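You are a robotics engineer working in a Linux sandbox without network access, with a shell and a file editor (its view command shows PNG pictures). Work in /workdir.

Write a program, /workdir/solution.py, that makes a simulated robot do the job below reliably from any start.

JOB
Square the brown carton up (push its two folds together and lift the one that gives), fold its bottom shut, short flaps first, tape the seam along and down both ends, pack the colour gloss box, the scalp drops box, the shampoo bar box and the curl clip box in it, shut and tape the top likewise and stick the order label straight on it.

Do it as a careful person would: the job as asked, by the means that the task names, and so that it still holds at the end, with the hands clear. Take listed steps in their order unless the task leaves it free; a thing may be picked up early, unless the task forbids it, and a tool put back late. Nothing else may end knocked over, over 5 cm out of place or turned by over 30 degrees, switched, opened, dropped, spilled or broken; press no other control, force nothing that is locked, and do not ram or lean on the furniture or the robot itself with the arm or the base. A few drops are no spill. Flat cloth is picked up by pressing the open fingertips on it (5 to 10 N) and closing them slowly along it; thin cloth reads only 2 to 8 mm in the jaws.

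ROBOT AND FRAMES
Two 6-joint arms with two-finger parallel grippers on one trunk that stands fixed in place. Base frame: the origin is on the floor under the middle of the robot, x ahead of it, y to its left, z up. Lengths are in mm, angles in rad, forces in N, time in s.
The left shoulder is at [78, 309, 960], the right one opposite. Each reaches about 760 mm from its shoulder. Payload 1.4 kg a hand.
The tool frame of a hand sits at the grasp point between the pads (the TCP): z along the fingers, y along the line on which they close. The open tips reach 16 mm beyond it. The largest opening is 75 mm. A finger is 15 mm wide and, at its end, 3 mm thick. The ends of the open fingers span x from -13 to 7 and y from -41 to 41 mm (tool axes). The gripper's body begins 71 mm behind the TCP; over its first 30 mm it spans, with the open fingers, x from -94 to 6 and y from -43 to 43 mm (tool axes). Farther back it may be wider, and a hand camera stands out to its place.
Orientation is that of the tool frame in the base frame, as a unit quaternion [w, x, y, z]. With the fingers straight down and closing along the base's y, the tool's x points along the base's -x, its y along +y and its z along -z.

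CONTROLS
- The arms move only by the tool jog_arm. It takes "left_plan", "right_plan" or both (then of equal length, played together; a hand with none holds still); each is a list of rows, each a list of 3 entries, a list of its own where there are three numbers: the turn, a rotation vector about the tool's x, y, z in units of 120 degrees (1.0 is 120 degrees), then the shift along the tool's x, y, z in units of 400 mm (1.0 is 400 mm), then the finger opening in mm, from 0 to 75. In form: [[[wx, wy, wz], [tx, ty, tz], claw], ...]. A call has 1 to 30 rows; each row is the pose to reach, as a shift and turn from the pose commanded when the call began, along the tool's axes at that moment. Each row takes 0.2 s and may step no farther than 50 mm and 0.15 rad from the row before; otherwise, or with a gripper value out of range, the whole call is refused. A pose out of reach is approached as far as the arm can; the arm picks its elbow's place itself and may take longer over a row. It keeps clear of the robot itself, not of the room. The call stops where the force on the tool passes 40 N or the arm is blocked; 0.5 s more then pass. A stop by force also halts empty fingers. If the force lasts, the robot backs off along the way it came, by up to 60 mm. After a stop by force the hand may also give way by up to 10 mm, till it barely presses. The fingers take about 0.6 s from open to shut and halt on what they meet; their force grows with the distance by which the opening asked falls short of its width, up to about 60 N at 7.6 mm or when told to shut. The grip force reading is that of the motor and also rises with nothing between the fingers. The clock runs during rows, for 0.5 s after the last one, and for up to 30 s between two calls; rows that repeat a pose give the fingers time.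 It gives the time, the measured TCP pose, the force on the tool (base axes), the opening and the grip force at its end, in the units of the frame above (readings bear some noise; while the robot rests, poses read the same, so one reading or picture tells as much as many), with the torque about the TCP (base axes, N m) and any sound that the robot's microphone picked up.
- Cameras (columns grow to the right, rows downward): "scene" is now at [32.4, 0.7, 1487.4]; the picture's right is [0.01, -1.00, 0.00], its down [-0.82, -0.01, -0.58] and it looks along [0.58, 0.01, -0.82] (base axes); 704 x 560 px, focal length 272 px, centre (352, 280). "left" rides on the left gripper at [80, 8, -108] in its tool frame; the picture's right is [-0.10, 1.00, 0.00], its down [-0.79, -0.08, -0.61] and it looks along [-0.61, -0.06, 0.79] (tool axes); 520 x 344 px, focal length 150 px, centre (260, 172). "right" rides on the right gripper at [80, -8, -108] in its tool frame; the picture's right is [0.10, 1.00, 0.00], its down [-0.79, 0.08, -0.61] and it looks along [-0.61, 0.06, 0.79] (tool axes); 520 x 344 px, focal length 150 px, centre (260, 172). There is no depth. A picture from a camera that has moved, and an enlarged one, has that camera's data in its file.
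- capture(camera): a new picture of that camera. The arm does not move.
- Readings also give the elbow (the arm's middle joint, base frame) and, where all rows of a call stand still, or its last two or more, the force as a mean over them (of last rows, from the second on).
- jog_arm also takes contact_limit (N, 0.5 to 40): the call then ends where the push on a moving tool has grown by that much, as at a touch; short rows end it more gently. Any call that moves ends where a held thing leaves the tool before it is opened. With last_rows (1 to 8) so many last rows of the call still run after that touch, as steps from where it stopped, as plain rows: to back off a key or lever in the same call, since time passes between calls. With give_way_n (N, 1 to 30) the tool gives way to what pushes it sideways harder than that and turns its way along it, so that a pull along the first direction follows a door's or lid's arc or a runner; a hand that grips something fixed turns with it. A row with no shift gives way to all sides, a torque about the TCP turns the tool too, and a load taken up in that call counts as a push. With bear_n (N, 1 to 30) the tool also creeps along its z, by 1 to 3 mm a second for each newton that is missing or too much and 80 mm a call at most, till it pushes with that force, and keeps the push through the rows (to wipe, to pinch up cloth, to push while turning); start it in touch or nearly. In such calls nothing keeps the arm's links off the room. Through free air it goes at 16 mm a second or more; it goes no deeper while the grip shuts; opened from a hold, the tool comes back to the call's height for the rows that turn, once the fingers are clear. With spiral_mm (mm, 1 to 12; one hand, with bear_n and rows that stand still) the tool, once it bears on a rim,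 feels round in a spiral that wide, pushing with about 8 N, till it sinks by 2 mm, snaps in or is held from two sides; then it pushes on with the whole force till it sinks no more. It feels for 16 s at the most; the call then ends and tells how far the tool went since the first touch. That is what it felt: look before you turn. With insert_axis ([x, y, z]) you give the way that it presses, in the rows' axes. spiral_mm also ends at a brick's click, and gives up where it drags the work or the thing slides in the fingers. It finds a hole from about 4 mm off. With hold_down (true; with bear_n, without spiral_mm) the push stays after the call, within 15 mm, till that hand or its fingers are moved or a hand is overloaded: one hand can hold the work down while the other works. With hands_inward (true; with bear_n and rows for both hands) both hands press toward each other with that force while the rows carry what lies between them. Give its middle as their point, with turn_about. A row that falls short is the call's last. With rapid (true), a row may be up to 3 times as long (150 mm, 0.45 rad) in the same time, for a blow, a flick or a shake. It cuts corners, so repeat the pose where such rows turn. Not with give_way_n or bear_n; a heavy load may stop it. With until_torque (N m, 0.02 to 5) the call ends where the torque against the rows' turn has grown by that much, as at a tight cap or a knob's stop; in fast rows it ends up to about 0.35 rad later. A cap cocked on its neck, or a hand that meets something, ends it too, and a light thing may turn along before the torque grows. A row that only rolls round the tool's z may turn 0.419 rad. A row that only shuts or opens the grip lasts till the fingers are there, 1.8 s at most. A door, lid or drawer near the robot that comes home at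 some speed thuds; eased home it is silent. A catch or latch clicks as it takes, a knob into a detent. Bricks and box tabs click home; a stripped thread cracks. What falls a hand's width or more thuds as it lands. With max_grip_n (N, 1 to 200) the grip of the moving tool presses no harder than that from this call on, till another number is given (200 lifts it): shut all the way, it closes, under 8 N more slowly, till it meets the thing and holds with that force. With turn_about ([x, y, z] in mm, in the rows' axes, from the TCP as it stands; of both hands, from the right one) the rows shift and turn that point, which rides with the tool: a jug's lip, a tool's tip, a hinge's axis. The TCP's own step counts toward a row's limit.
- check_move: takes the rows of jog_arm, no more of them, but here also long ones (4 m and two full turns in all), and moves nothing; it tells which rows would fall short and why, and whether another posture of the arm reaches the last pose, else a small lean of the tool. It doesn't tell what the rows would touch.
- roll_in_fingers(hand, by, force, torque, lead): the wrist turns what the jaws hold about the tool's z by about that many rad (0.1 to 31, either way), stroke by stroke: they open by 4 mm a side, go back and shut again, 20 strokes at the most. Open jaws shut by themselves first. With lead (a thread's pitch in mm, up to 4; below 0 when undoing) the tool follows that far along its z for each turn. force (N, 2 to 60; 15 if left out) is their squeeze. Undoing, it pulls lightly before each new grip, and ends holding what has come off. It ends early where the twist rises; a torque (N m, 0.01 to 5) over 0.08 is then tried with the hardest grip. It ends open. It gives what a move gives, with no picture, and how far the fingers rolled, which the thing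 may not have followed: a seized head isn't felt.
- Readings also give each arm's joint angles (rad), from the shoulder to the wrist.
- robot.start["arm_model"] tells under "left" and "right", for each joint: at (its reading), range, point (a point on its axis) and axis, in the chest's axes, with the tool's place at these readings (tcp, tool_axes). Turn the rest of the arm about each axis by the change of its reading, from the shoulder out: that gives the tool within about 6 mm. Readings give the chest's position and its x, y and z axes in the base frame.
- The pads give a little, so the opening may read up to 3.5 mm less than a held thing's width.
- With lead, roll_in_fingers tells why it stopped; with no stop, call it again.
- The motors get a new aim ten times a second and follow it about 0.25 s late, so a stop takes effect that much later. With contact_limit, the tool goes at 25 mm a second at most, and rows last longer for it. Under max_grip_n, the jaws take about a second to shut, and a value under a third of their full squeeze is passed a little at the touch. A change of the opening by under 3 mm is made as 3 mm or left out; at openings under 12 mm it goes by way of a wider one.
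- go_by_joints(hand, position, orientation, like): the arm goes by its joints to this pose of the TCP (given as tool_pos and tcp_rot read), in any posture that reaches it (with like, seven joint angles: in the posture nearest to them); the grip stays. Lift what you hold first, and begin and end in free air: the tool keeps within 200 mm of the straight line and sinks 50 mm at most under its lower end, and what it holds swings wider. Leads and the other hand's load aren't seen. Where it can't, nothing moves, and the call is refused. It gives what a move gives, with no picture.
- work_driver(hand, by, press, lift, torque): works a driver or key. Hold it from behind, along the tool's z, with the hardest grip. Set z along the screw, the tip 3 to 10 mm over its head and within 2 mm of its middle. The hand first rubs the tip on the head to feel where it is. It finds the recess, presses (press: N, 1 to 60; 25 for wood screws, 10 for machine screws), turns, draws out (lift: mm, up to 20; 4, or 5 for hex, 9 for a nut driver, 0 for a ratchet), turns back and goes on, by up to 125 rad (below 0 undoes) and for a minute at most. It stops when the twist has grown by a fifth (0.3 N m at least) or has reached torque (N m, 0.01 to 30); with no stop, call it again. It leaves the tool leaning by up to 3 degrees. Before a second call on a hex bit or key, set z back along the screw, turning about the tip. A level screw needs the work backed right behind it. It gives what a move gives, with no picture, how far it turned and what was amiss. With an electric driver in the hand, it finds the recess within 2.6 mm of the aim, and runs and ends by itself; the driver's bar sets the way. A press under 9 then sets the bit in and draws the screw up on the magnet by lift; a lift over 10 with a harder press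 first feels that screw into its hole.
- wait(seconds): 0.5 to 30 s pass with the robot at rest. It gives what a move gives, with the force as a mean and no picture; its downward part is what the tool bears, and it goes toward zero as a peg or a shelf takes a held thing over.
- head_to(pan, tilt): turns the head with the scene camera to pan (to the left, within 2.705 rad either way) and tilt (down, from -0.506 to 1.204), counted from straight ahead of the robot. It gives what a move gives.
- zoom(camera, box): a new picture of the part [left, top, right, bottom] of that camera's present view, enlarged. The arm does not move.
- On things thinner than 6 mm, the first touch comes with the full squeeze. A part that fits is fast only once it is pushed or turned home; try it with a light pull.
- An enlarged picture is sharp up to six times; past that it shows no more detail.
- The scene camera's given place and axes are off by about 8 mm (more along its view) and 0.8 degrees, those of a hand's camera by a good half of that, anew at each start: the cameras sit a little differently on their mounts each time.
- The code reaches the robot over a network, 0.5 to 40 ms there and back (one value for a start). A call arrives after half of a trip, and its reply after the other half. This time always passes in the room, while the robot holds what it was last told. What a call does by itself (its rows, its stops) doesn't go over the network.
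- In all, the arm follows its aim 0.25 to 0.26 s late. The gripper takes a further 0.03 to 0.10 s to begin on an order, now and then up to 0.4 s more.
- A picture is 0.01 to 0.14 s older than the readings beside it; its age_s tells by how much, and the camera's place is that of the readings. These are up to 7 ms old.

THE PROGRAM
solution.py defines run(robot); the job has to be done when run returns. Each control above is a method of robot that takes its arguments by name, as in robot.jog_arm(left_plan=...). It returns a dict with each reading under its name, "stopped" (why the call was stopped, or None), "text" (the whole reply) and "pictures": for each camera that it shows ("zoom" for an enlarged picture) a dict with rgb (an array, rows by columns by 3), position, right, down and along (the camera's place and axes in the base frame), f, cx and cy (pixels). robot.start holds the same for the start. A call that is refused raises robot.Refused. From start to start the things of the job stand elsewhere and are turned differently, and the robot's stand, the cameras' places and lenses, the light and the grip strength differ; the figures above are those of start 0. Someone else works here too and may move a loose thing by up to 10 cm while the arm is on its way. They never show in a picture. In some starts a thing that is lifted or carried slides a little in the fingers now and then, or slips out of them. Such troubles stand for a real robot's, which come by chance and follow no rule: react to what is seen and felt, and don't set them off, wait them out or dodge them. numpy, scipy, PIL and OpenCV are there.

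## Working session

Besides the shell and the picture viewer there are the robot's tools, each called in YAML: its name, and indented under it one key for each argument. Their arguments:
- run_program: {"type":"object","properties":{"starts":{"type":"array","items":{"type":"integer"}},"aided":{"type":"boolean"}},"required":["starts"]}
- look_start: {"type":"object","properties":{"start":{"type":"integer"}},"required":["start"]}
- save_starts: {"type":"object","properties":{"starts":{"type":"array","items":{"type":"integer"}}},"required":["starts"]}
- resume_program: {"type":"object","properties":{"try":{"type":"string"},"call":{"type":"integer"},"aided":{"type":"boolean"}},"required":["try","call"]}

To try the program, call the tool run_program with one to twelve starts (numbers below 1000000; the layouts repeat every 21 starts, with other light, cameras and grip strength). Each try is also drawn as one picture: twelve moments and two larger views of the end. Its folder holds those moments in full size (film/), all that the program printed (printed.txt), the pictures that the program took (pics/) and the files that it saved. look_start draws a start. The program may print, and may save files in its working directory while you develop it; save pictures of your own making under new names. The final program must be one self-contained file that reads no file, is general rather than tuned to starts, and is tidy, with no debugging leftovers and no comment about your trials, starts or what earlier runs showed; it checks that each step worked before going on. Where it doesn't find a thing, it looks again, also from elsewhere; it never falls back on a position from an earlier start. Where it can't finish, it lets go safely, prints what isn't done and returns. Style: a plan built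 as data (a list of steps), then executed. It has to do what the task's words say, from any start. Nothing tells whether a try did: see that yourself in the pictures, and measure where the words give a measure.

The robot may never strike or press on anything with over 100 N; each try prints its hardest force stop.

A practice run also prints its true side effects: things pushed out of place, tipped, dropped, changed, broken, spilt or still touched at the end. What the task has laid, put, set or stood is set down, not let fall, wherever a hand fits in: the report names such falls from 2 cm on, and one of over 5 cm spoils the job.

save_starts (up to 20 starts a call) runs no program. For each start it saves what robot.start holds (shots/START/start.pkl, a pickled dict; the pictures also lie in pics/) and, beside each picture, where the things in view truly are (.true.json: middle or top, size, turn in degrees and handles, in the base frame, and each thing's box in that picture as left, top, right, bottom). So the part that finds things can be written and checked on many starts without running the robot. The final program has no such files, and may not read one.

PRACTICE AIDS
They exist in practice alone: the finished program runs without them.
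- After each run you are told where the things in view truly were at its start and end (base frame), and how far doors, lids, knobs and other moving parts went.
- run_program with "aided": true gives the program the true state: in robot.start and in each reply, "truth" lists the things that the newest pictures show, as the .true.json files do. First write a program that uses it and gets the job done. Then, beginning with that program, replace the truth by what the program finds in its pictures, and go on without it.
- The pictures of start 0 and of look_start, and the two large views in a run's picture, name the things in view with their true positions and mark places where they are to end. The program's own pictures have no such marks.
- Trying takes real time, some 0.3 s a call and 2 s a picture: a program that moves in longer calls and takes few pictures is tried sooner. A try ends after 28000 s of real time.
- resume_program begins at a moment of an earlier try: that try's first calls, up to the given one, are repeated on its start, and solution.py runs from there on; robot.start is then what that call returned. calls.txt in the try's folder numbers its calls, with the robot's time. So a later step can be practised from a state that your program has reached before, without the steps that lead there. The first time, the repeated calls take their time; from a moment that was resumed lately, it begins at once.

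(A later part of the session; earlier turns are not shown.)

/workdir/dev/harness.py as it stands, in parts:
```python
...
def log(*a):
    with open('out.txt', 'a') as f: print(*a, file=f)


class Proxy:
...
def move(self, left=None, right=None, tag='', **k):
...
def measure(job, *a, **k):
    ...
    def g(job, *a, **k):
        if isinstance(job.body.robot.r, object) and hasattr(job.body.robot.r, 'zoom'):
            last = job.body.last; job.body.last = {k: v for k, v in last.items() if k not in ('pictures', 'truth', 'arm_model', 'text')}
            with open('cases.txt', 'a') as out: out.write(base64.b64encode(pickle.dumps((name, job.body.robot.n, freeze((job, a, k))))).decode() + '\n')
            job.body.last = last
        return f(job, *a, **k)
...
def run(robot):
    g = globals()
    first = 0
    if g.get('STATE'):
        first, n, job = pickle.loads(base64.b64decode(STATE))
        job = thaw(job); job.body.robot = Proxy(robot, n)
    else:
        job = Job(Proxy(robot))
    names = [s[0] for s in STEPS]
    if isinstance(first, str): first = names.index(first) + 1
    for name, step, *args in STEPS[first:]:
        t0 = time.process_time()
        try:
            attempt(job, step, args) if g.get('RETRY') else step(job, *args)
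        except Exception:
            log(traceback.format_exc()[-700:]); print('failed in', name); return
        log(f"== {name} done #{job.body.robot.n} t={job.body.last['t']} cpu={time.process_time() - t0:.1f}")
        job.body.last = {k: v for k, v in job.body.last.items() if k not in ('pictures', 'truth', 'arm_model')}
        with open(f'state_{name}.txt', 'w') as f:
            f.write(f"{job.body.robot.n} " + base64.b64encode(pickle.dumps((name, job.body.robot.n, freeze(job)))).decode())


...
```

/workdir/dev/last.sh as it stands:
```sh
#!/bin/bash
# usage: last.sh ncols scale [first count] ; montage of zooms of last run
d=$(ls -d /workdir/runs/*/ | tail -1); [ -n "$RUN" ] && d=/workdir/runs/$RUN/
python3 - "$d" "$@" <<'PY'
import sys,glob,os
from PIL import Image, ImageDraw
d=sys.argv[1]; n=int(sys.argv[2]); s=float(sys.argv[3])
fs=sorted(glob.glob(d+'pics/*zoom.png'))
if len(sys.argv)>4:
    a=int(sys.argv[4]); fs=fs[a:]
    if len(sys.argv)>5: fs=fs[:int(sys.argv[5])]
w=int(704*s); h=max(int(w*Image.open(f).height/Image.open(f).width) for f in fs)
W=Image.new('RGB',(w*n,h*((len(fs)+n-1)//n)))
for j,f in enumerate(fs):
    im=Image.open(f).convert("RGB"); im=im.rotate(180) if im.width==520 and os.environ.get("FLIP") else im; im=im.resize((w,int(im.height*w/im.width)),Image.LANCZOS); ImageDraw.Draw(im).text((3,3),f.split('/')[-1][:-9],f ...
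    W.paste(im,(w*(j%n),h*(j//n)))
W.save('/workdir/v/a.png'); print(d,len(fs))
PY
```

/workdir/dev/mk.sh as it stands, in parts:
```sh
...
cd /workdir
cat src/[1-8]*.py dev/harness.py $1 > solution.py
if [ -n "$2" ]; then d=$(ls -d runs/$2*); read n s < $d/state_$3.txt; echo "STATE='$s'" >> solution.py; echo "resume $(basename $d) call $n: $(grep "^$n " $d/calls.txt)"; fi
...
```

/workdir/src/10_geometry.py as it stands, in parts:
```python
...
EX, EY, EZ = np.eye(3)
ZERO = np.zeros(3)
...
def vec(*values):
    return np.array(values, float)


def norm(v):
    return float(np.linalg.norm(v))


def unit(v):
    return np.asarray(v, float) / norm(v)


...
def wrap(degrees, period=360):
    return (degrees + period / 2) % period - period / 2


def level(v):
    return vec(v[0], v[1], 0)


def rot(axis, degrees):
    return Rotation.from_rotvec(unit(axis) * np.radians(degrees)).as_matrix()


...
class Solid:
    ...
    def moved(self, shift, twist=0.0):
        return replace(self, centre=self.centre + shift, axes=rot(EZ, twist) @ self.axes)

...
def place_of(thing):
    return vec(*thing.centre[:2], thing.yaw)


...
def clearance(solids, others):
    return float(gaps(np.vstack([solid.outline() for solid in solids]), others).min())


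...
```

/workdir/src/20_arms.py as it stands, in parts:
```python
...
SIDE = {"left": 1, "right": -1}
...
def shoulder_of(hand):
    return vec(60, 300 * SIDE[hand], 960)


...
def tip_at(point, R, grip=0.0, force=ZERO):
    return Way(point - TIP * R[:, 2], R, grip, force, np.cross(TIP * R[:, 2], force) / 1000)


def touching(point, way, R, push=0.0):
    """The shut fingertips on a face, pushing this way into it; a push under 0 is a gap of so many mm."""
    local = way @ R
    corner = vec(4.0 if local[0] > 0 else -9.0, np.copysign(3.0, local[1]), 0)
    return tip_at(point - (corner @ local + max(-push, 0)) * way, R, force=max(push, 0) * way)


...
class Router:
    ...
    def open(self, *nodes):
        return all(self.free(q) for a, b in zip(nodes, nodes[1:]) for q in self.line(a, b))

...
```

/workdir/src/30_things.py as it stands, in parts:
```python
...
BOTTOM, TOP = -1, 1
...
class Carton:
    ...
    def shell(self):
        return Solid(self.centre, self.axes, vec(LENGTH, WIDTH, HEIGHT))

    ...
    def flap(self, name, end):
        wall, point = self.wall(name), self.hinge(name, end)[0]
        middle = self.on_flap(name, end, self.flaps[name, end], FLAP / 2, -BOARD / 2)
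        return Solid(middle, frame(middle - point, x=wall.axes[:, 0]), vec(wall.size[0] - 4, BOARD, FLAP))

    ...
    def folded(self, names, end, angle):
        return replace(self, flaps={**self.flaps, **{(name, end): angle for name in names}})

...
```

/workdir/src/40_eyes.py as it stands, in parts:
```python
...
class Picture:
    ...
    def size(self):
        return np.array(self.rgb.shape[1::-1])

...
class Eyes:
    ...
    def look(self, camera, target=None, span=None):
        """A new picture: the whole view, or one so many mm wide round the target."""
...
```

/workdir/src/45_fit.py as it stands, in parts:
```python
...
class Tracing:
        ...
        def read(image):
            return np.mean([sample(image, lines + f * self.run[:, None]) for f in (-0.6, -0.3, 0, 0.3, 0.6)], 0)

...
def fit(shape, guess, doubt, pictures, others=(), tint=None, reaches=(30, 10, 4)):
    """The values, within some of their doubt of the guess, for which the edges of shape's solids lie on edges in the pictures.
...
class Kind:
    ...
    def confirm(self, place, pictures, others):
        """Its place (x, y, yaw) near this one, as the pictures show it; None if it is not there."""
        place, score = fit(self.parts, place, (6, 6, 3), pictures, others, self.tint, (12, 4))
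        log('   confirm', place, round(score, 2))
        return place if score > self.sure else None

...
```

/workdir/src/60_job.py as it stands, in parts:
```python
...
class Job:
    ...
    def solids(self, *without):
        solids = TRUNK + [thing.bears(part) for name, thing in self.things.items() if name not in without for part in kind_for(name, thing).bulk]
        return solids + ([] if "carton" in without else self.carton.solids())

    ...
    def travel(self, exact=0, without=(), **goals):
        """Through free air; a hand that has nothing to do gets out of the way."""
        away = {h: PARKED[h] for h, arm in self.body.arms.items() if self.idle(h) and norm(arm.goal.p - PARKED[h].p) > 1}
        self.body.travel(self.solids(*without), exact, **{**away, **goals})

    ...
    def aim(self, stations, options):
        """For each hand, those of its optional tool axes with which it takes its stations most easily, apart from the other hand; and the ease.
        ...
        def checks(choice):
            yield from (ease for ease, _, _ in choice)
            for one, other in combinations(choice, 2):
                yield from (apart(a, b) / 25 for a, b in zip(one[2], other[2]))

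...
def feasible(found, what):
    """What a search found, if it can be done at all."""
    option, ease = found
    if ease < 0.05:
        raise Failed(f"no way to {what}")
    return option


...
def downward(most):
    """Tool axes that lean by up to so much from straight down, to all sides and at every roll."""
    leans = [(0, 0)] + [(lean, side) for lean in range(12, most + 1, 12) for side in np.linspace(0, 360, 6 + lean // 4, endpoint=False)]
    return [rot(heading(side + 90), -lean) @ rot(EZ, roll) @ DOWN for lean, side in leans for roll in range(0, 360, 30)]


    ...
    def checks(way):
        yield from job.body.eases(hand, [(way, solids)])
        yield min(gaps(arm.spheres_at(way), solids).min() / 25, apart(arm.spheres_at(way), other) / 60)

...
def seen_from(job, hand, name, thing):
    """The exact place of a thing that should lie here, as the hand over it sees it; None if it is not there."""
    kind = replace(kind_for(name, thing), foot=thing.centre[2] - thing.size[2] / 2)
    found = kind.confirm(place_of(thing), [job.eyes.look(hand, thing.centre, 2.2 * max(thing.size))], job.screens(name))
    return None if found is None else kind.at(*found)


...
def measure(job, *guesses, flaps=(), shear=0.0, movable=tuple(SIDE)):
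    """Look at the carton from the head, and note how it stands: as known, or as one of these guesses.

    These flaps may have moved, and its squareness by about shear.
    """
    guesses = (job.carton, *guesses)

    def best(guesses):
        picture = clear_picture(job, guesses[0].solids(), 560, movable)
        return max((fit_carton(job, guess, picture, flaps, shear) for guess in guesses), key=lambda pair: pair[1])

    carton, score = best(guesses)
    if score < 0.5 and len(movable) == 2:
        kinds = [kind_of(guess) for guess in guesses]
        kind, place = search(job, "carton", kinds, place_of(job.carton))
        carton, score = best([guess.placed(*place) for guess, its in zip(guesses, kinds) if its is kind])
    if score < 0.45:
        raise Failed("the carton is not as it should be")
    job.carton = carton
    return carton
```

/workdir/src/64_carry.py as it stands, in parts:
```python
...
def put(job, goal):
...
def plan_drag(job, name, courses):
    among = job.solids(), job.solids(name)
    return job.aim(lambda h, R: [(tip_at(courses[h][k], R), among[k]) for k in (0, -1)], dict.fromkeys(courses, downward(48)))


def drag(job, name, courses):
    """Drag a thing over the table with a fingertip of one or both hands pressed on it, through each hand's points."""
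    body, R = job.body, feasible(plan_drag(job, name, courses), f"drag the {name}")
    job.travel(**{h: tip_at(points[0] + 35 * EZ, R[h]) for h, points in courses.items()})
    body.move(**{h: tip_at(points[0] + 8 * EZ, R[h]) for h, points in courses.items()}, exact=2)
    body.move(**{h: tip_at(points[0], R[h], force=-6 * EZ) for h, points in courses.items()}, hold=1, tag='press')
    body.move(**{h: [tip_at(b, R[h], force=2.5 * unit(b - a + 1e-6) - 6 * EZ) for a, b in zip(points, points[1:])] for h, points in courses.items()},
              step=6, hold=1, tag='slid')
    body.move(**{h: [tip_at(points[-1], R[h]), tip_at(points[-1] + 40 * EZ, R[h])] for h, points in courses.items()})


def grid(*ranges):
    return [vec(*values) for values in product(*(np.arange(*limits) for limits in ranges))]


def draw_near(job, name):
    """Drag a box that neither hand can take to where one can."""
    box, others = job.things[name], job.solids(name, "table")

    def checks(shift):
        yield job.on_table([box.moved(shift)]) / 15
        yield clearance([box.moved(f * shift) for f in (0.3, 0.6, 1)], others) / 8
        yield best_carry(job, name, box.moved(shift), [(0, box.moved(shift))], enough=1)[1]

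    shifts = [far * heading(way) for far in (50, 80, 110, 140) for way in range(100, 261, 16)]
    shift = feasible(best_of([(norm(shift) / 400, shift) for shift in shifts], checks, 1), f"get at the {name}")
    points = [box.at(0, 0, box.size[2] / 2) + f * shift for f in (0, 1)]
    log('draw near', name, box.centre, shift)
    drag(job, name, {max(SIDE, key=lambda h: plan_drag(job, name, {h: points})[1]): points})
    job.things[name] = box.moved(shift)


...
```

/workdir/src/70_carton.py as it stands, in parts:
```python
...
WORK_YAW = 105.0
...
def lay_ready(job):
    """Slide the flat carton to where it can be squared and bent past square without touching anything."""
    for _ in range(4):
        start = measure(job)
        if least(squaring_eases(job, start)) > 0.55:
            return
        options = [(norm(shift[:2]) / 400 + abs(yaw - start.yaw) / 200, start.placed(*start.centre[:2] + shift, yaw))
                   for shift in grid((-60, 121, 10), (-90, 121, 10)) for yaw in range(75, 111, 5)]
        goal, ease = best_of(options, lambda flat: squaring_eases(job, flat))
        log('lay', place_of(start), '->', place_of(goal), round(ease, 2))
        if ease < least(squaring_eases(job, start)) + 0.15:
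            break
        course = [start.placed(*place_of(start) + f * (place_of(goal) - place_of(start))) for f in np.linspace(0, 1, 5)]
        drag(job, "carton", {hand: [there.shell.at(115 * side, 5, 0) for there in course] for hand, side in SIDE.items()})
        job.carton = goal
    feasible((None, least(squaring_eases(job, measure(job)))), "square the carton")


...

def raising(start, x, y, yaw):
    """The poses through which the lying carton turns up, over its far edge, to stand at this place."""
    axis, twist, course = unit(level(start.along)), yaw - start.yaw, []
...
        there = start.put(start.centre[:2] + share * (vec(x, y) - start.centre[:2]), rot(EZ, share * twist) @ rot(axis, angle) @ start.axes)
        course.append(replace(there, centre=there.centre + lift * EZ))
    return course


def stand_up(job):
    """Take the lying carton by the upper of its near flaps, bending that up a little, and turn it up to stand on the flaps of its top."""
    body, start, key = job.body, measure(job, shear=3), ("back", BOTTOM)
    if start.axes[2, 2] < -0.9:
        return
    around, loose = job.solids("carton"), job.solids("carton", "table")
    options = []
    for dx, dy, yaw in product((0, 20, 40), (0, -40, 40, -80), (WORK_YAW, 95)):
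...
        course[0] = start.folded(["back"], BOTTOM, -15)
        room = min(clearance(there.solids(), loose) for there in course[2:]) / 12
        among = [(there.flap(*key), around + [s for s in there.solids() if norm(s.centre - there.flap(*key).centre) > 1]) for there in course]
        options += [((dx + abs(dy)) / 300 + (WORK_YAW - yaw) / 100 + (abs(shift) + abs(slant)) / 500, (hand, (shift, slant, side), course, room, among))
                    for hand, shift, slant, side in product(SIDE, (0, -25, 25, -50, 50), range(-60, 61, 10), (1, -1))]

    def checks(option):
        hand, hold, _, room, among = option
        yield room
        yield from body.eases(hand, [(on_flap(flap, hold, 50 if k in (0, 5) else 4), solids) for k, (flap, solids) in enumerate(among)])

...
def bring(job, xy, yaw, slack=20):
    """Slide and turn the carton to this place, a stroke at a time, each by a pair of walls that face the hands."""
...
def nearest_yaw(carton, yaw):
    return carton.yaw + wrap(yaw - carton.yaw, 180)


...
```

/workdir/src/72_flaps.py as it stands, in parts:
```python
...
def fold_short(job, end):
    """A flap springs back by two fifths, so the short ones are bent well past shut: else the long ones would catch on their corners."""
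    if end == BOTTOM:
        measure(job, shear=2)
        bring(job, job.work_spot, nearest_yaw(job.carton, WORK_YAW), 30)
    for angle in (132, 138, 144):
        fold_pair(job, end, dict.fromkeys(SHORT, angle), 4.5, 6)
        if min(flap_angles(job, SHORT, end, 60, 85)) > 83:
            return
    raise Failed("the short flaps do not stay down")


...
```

View /workdir/v/a.png

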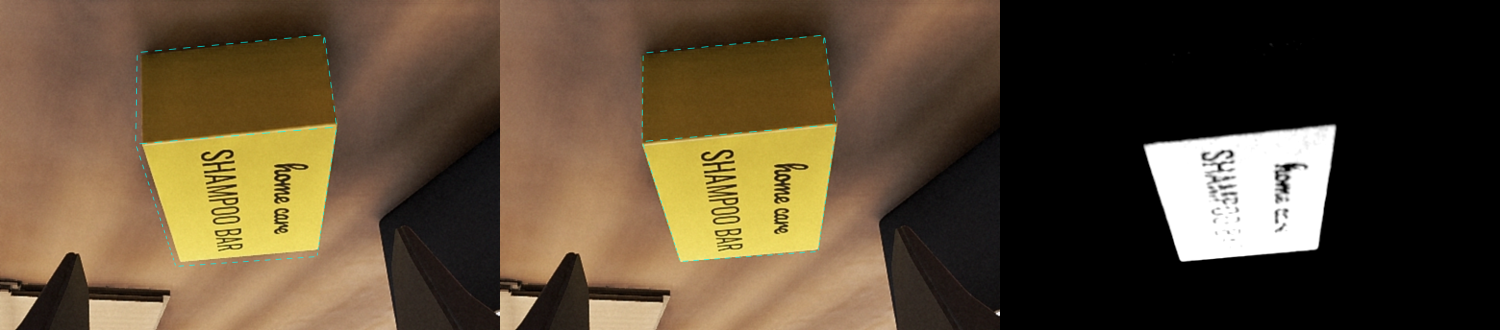

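```bash
cd /workdir && python3 - <<'EOF'
import re
def sub(f,a,b):
    s=open(f).read(); assert a in s,(f,a[:40]); open(f,'w').write(s.replace(a,b,1))
sub('src/45_fit.py','''        """Its place (x, y, yaw) near this one, as the pictures show it; None if it is not there."""
        place, score = fit(self.parts, place, (6, 6, 3), pictures''','''        """Its place (x, y, yaw, and if given its rise) near this one, as the pictures show it; None if it is not there."""
        place, score = fit(self.parts, place, (6, 6, 3, 4)[:len(place)], pictures''')
sub('src/45_fit.py',"others, self.tint, (12, 4))\n        log","others, self.tint, (14, 7, 3))\n        log")
sub('src/60_job.py',"found = kind.confirm(place_of(thing), [job.eyes.look(hand","found = kind.confirm(np.r_[place_of(thing), 0], [job.eyes.look(hand")
sub('src/60_job.py',"if score < 0.5 and len(movable) == 2:","if score < 0.38 and len(movable) == 2:")
sub('src/60_job.py',"if score < 0.45:","if score < 0.34:")
f='src/64_carry.py'
sub(f,'''    return job.aim(lambda h, R: [(tip_at(courses[h][k], R), among[k]) for k in (0, -1)], dict.fromkeys(courses, downward(48)))''',
'''    return job.aim(lambda h, R: [(touching(courses[h][k], -EZ, R), among[k]) for k in (0, -1)], dict.fromkeys(courses, downward(48)))''')
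s=open(f).read(); a=s.index("def drag("); b=s.index("def grid(")
s=s[:a]+'''def drag(job, name, courses, force):
    """Drag a thing over the table with a fingertip of one or both hands pressed on it, through each hand's points."""
    body, R = job.body, feasible(plan_drag(job, name, courses), f"drag the {name}")

    def at(k, push):
        return {h: touching(points[k], -EZ, R[h], push) for h, points in courses.items()}

    job.travel(**at(0, -35))
    body.move(**at(0, -8), exact=2)
    body.move(**at(0, force), hold=1, tag='press')
    body.move(**{h: [touching(b, -EZ, R[h], force).moved(ZERO, force * (0.3 * unit(b - a + 1e-6) - EZ)) for a, b in zip(points, points[1:])]
                 for h, points in courses.items()}, step=6, hold=1, tag='slid')
    body.move(**at(-1, 0))
    body.move(**at(-1, -40))


'''+s[b:]
s=s.replace('''    points = [box.at(0, 0, box.size[2] / 2) + f * shift for f in (0, 1)]
    log('draw near', name, box.centre, shift)
    drag(job, name, {max(SIDE, key=lambda h: plan_drag(job, name, {h: points})[1]): points})
''','''    log('draw near', name, box.centre, shift)
    drag_box(job, name, box.at(0, 0, box.size[2] / 2) - box.size[0] / 5 * unit(shift), shift)
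''')
s=s.replace('''def draw_near(''','''def drag_box(job, name, point, shift):
    points = [point, point + shift]
    hand = max(SIDE, key=lambda h: plan_drag(job, name, {h: points})[1] - max(norm(p - shoulder_of(h)) for p in points) / 300)
    drag(job, name, {hand: points}, 8)


def draw_near(''')
open(f,'w').write(s)
f='src/70_carton.py'
sub(f,"for there in course] for hand, side in SIDE.items()})","for there in course] for hand, side in SIDE.items()}, 6)")
sub(f,"there.shell.at(115 * side, 5, 0)","there.shell.at(115 * side, 3, 0)")
s=open(f).read(); a=s.index("def raising("); b=s.index("    def checks(option):\n        hand, hold, _, room")
s=s[:a]+'''def raising(start, x, y, yaw):
    """The poses through which the lying carton turns up over its far edge, or the standing one slides, to stand at this place."""
    axis, twist, lying, course = unit(level(start.along)), wrap(yaw - start.yaw, 180), start.axes[2, 2] > -0.9, []
    for angle, share, lift in ((0, 0, 0), (15, 0.1, 10), (30, 0.4, 14), (55, 0.8, 14), (78, 1, 12), (90, 1, -3)):
        there = start.put(start.centre[:2] + share * (vec(x, y) - start.centre[:2]), rot(EZ, share * twist) @ rot(axis, lying * angle) @ start.axes)
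        course.append(replace(there, centre=there.centre + lift * EZ))
    return [start.folded(["back"], BOTTOM, -15) if lying else start] + course[1:]


def stand_up(job):
    """Take the carton by a flap, which leaves it square, and stand it on the flaps of its top at the work spot."""
    body, start, key = job.body, measure(job, shear=3), ("back", BOTTOM)
    if start.axes[2, 2] < -0.9 and norm(start.centre[:2] - job.work_spot) < 65 and abs(wrap(start.yaw - WORK_YAW, 180)) < 20:
        return
    around, loose = job.solids("carton"), job.solids("carton", "table")
    options = []
    for dx, dy, yaw in product((0, 20, 40), (0, -20, 20, -40, 40), (WORK_YAW, 95)):
        course = raising(start, *job.work_spot + (dx, dy), yaw)
        room = min(clearance(there.solids(), loose) for there in course[2:]) / 12
        among = [(there.flap(*key), around + [s for s in there.solids() if norm(s.centre - there.flap(*key).centre) > 1]) for there in course]
        options += [((dx + abs(dy)) / 200 + (WORK_YAW - yaw) / 100 + (abs(shift) + abs(slant)) / 500, (hand, (shift, slant, side), course, room, among))
                    for hand, shift, slant, side in product(SIDE, (0, -25, 25, -50, 50), range(-60, 61, 10), (1, -1))]

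'''+s[b:]
open(f,'w').write(s)
sub('src/72_flaps.py','''        measure(job, shear=2)
        bring(job, job.work_spot, nearest_yaw(job.carton, WORK_YAW), 30)
''','''        stand_up(job)
''')
s=open('dev/harness.py').read()
s=s.replace('''    if g.get('STATE'):''','''    log('cwd', __import__('os').getcwd(), sorted(robot.start)[:30])
    if g.get('STATE'):''')
open('dev/harness.py','w').write(s)
EOF
dev/mk.sh dev/x21.py 063_start12 stand
```

```text
resume 063_start12 call 193: 193 378.4 s zoom
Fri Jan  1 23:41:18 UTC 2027
```

resume_program:
  try: "063_start12"
  call: 193
  aided: true

```text
start 12: the program ran to its end; ended at 497 s after 52 calls; force stops 0; side effects: none; picture: runs/064_start12/film.png
truly, at the start (base frame, mm): brown carton middle [440.0, -145.0, 742.0], turned -90.0 degrees; colour gloss box middle [359.0, 245.0, 758.0], turned 14.0 degrees; brown carton inside top [398.0, -145.0, 818.0], turned -90.0 degrees; scalp drops box middle [491.0, 96.0, 758.0], turned 84.0 degrees; shampoo bar box middle [310.0, 81.0, 755.0], turned -53.0 degrees; curl clip box middle [533.0, 201.0, 752.0], turned -28.0 degrees; order label middle [590.0, 80.0, 815.0], turned -90.0 degrees; brown carton left bottom flap middle [358.0, -110.0, 748.0], turned to 0.0 degrees (shut 90.0, open 0.0); brown carton front bottom flap middle [354.0, -145.0, 742.0], turned to 0.0 degrees (shut 90.0, open 0.0); brown carton left wall middle [440.0, -110.0, 748.0], turned to 2.0 degrees (shut 90.0, open 0.0); brown carton back bottom flap middle [354.0, -295.0, 751.0], turned to 0.0 degrees (shut 90.0, open 0.0); brown carton left top flap middle [522.0, -110.0, 748.0], turned to 0.0 degrees (shut 90.0, open 0.0); brown carton front top flap middle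 [526.0, -145.0, 742.0], turned to 0.0 degrees (shut 90.0, open 0.0); brown carton back wall middle [440.0, -295.0, 751.0], turned to 178.0 degrees (shut 90.0, open 0.0); brown carton back top flap middle [526.0, -295.0, 751.0], turned to 0.0 degrees (shut 90.0, open 0.0); label feeder middle [616.0, 80.0, 777.0], turned -90.0 degrees
truly, at the end (base frame, mm): brown carton middle [357.0, -120.0, 864.0], turned -75.0 degrees; colour gloss box middle [359.0, 245.0, 758.0], turned 14.0 degrees; brown carton inside top [431.0, -101.0, 906.0], turned -75.0 degrees; scalp drops box middle [491.0, 96.0, 758.0], turned 84.0 degrees; shampoo bar box middle [438.0, 334.0, 755.0], turned 96.0 degrees; curl clip box middle [533.0, 201.0, 752.0], turned -28.0 degrees; order label middle [590.0, 80.0, 815.0], turned -90.0 degrees; brown carton right bottom flap middle [452.0, -175.0, 906.0], turned to 94.0 degrees (shut 90.0, open 0.0); brown carton front bottom flap middle [357.0, -120.0, 950.0], turned to -0.1 degrees (shut 90.0, open 0.0); brown carton back bottom flap middle [507.0, -87.0, 950.0], turned to 0.2 degrees (shut 90.0, open 0.0); brown carton right wall middle [461.0, -212.0, 864.0], turned to 87.4 degrees (shut 90.0, open 0.0); brown carton back wall middle [507.0, -87.0, 864.0], turned to 92.6 degrees (shut 90.0, open 0.0); brown carton left bottom flap middle [412.0, -33.0, 905.0], turned to 94.3 degrees (shut 90.0, open 0.0); brown carton left wall middle [404.0, 4.0, 864.0], turned to 87.4 degrees (shut 90.0, open 0.0); brown carton front top flap middle [357.0, -120.0, 778.0], turned to 0.2 degrees (shut 90.0, open 0.0); brown carton back top flap middle [507.0, -88.0, 778.0], turned to 1.0 degrees (shut 90.0, open 0.0)
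truly, parts that move: brown carton left bottom flap turns from 90 (shut) to 0 (open) degrees: 0 at the start, 0 to 154.1 on the way, 94.3 at the end; brown carton front bottom flap turns from 90 (shut) to 0 (open) degrees: 0 at the start, -0.1 to 0.2 on the way, -0.1 at the end; brown carton left wall turns from 90 (shut) to 0 (open) degrees: 2 at the start, 2 to 135 on the way, 87.4 at the end; brown carton back bottom flap turns from 90 (shut) to 0 (open) degrees: 0 at the start, -8.3 to 2 on the way, 0.2 at the end; brown carton left top flap turns from 90 (shut) to 0 (open) degrees: 0 at the start, 0 to 0 on the way, 0 at the end; brown carton front top flap turns from 90 (shut) to 0 (open) degrees: 0 at the start, 0 to 3.2 on the way, 0.2 at the end; brown carton back wall turns from 90 (shut) to 0 (open) degrees: 178 at the start, 45 to 178 on the way, 92.6 at the end; brown carton back top flap turns from 90 (shut) to 0 (open) degrees: 0 at the start, -0.3 to 1 on the way, 1 at the end
failed in short
```

```bash
cd /workdir; cat > dev/lg.sh <<'EOF'
#!/bin/bash
# lg.sh run [n lines] [grep -v pattern]
cut -c1-${W:-170} /workdir/runs/$1*/out.txt | sed 's/  */ /g; s/np.float64//g' | grep -v "~~~\|File \|^cwd\|\^^^\|${3:-zzzz}" | tail -${2:-40}
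EOF
chmod +x dev/lg.sh; head -1 runs/064_start12/out.txt | cut -c1-300; dev/lg.sh 064 42 'near\|^aim'; dev/last.sh 4 0.53
```

```text
cwd /workdir/runs/064_start12 ['2.53 times; it has an f, cx and cy of its own', 'arm_model', 'chest axes', 'chest position', 'head pan, tilt', 'left_elbow', 'left_force', 'left_grasp_force', 'left_joint angles', 'left_tcp_rot', 'left_tool_pos', 'left_torque', 'left_width', 'pictures', 'right_elbow',
 seen #194 [ 426.7 -105.1 864. ] psi=104.5 ang=88.1 s=[0.63] moved=[0. 0.] 0.0
 TRUE #194 [ 429.8 -105.7 864. ] psi=104.9 ang=87.4 up=[-0. -0.] n=11
 fold #203 t=396.7 l tip=[402.7 -22.3 960. ] e=[-1.9 1.2 -4.9] re=[ 0.1 0.8 -0.2] w=0.0
 fold #203 t=396.7 r tip=[ 446.9 -188.7 964.7] e=[-1.6 -2. -0.2] re=[-0.6 0.2 0. ] w=0.0
 fold #204 t=398.6 l tip=[408.1 -44.8 940.2] e=[-1.9 2.9 -3.3] re=[0.3 0.9 0.2] w=0.0
 fold #204 t=398.6 r tip=[ 441.2 -163.3 942.1] e=[-1.8 -0.8 -1.4] re=[-0.5 0.4 0.4] w=0.0
 fold #205 t=402.4 l tip=[404.3 -42. 865.6] e=[-5.2 3.4 -3.6] re=[ 1. 1. -0.1] w=0.0
 fold #205 t=402.4 r tip=[ 439.9 -169.3 863.2] e=[-3.5 -4.4 -6. ] re=[-1.5 1.2 -0. ] w=0.0
 seen #209 [ 426.7 -104. 864. ] psi=104.2 ang=88.7 rb=84 lb=65 s=[0.61, 0.55, 0.55, 0.61, 0.61] moved=[0. 1.1] -0.2
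 TRUE #209 [ 430.2 -105.3 864. ] psi=104.8 ang=87.5 rb=85 lb=84 up=[0. 0.] n=11
 fold #218 t=430.1 l tip=[410.4 -50.3 931.5] e=[-1. -1. -7.1] re=[ 0.6 0.7 -0.2] w=0.0
 fold #218 t=430.1 r tip=[ 439.4 -151.8 918. ] e=[-0.7 -0.1 -1.6] re=[-0.1 0.3 0.1] w=0.0
 fold #219 t=431.2 l tip=[412.3 -48.3 932.3] e=[ 0.8 1. -6.3] re=[0.6 0.4 0.2] w=0.0
 fold #219 t=431.2 r tip=[ 438. -151. 918.4] e=[-2.1 0.7 -1.3] re=[0. 0.5 0.2] w=0.0
 fold #220 t=434.8 l tip=[405.1 -36.6 865.4] e=[-4.1 3.3 1.2] re=[1.1 1.1 0.3] w=0.0
 fold #220 t=434.8 r tip=[ 442.9 -174.4 861.6] e=[-0.9 -6.2 -2.6] re=[-1.6 0.4 -0.5] w=0.0
 seen #227 [ 426.4 -103.6 864. ] psi=104.5 ang=88.2 rb=88 lb=70 s=[0.65, 0.66, 0.65, 0.66, 0.65] moved=[-0.3 0.3] 0.2
 TRUE #227 [ 430.2 -104.5 864. ] psi=104.8 ang=87.5 rb=89 lb=87 up=[ 0. -0.] n=11
 fold #236 t=472.4 l tip=[410.3 -52.2 930.3] e=[-0.8 -0.6 -3.6] re=[0.2 0.2 0. ] w=0.0
 fold #236 t=472.4 r tip=[ 437.9 -152. 912.6] e=[-2.4 -1.3 -2.5] re=[-0.2 0.6 -0. ] w=0.0
 fold #237 t=473.6 l tip=[411. -52.3 932. ] e=[-0.1 -0.7 -1.9] re=[ 0.1 -0.1 -0.1] w=0.0
 fold #237 t=473.6 r tip=[ 438.5 -152.9 913.9] e=[-1.9 -2.2 -1.2] re=[-0.2 0.5 -0.2] w=0.0
 fold #238 t=478.0 l tip=[401.7 -29.5 857.3] e=[-5.5 5.3 -2.3] re=[1.7 0.9 0. ] w=0.0
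 fold #238 t=478.0 r tip=[ 438.9 -176.6 856.1] e=[-5.9 -4.3 -3.5] re=[-1.2 1.7 -0.4] w=0.0
 seen #245 [ 428.5 -102.9 864. ] psi=104.2 ang=88.0 rb=94 lb=62 s=[0.63, 0.6, 0.63, 0.64, 0.63] moved=[2.2 0.7] -0.3
 TRUE #245 [ 432.1 -103.7 864. ] psi=104.8 ang=87.4 rb=94 lb=94 up=[-0. -0.] n=11
Traceback (most recent call last):
<run_path>.Failed: the short flaps do not stay down

/workdir/runs/064_start12/ 5
```

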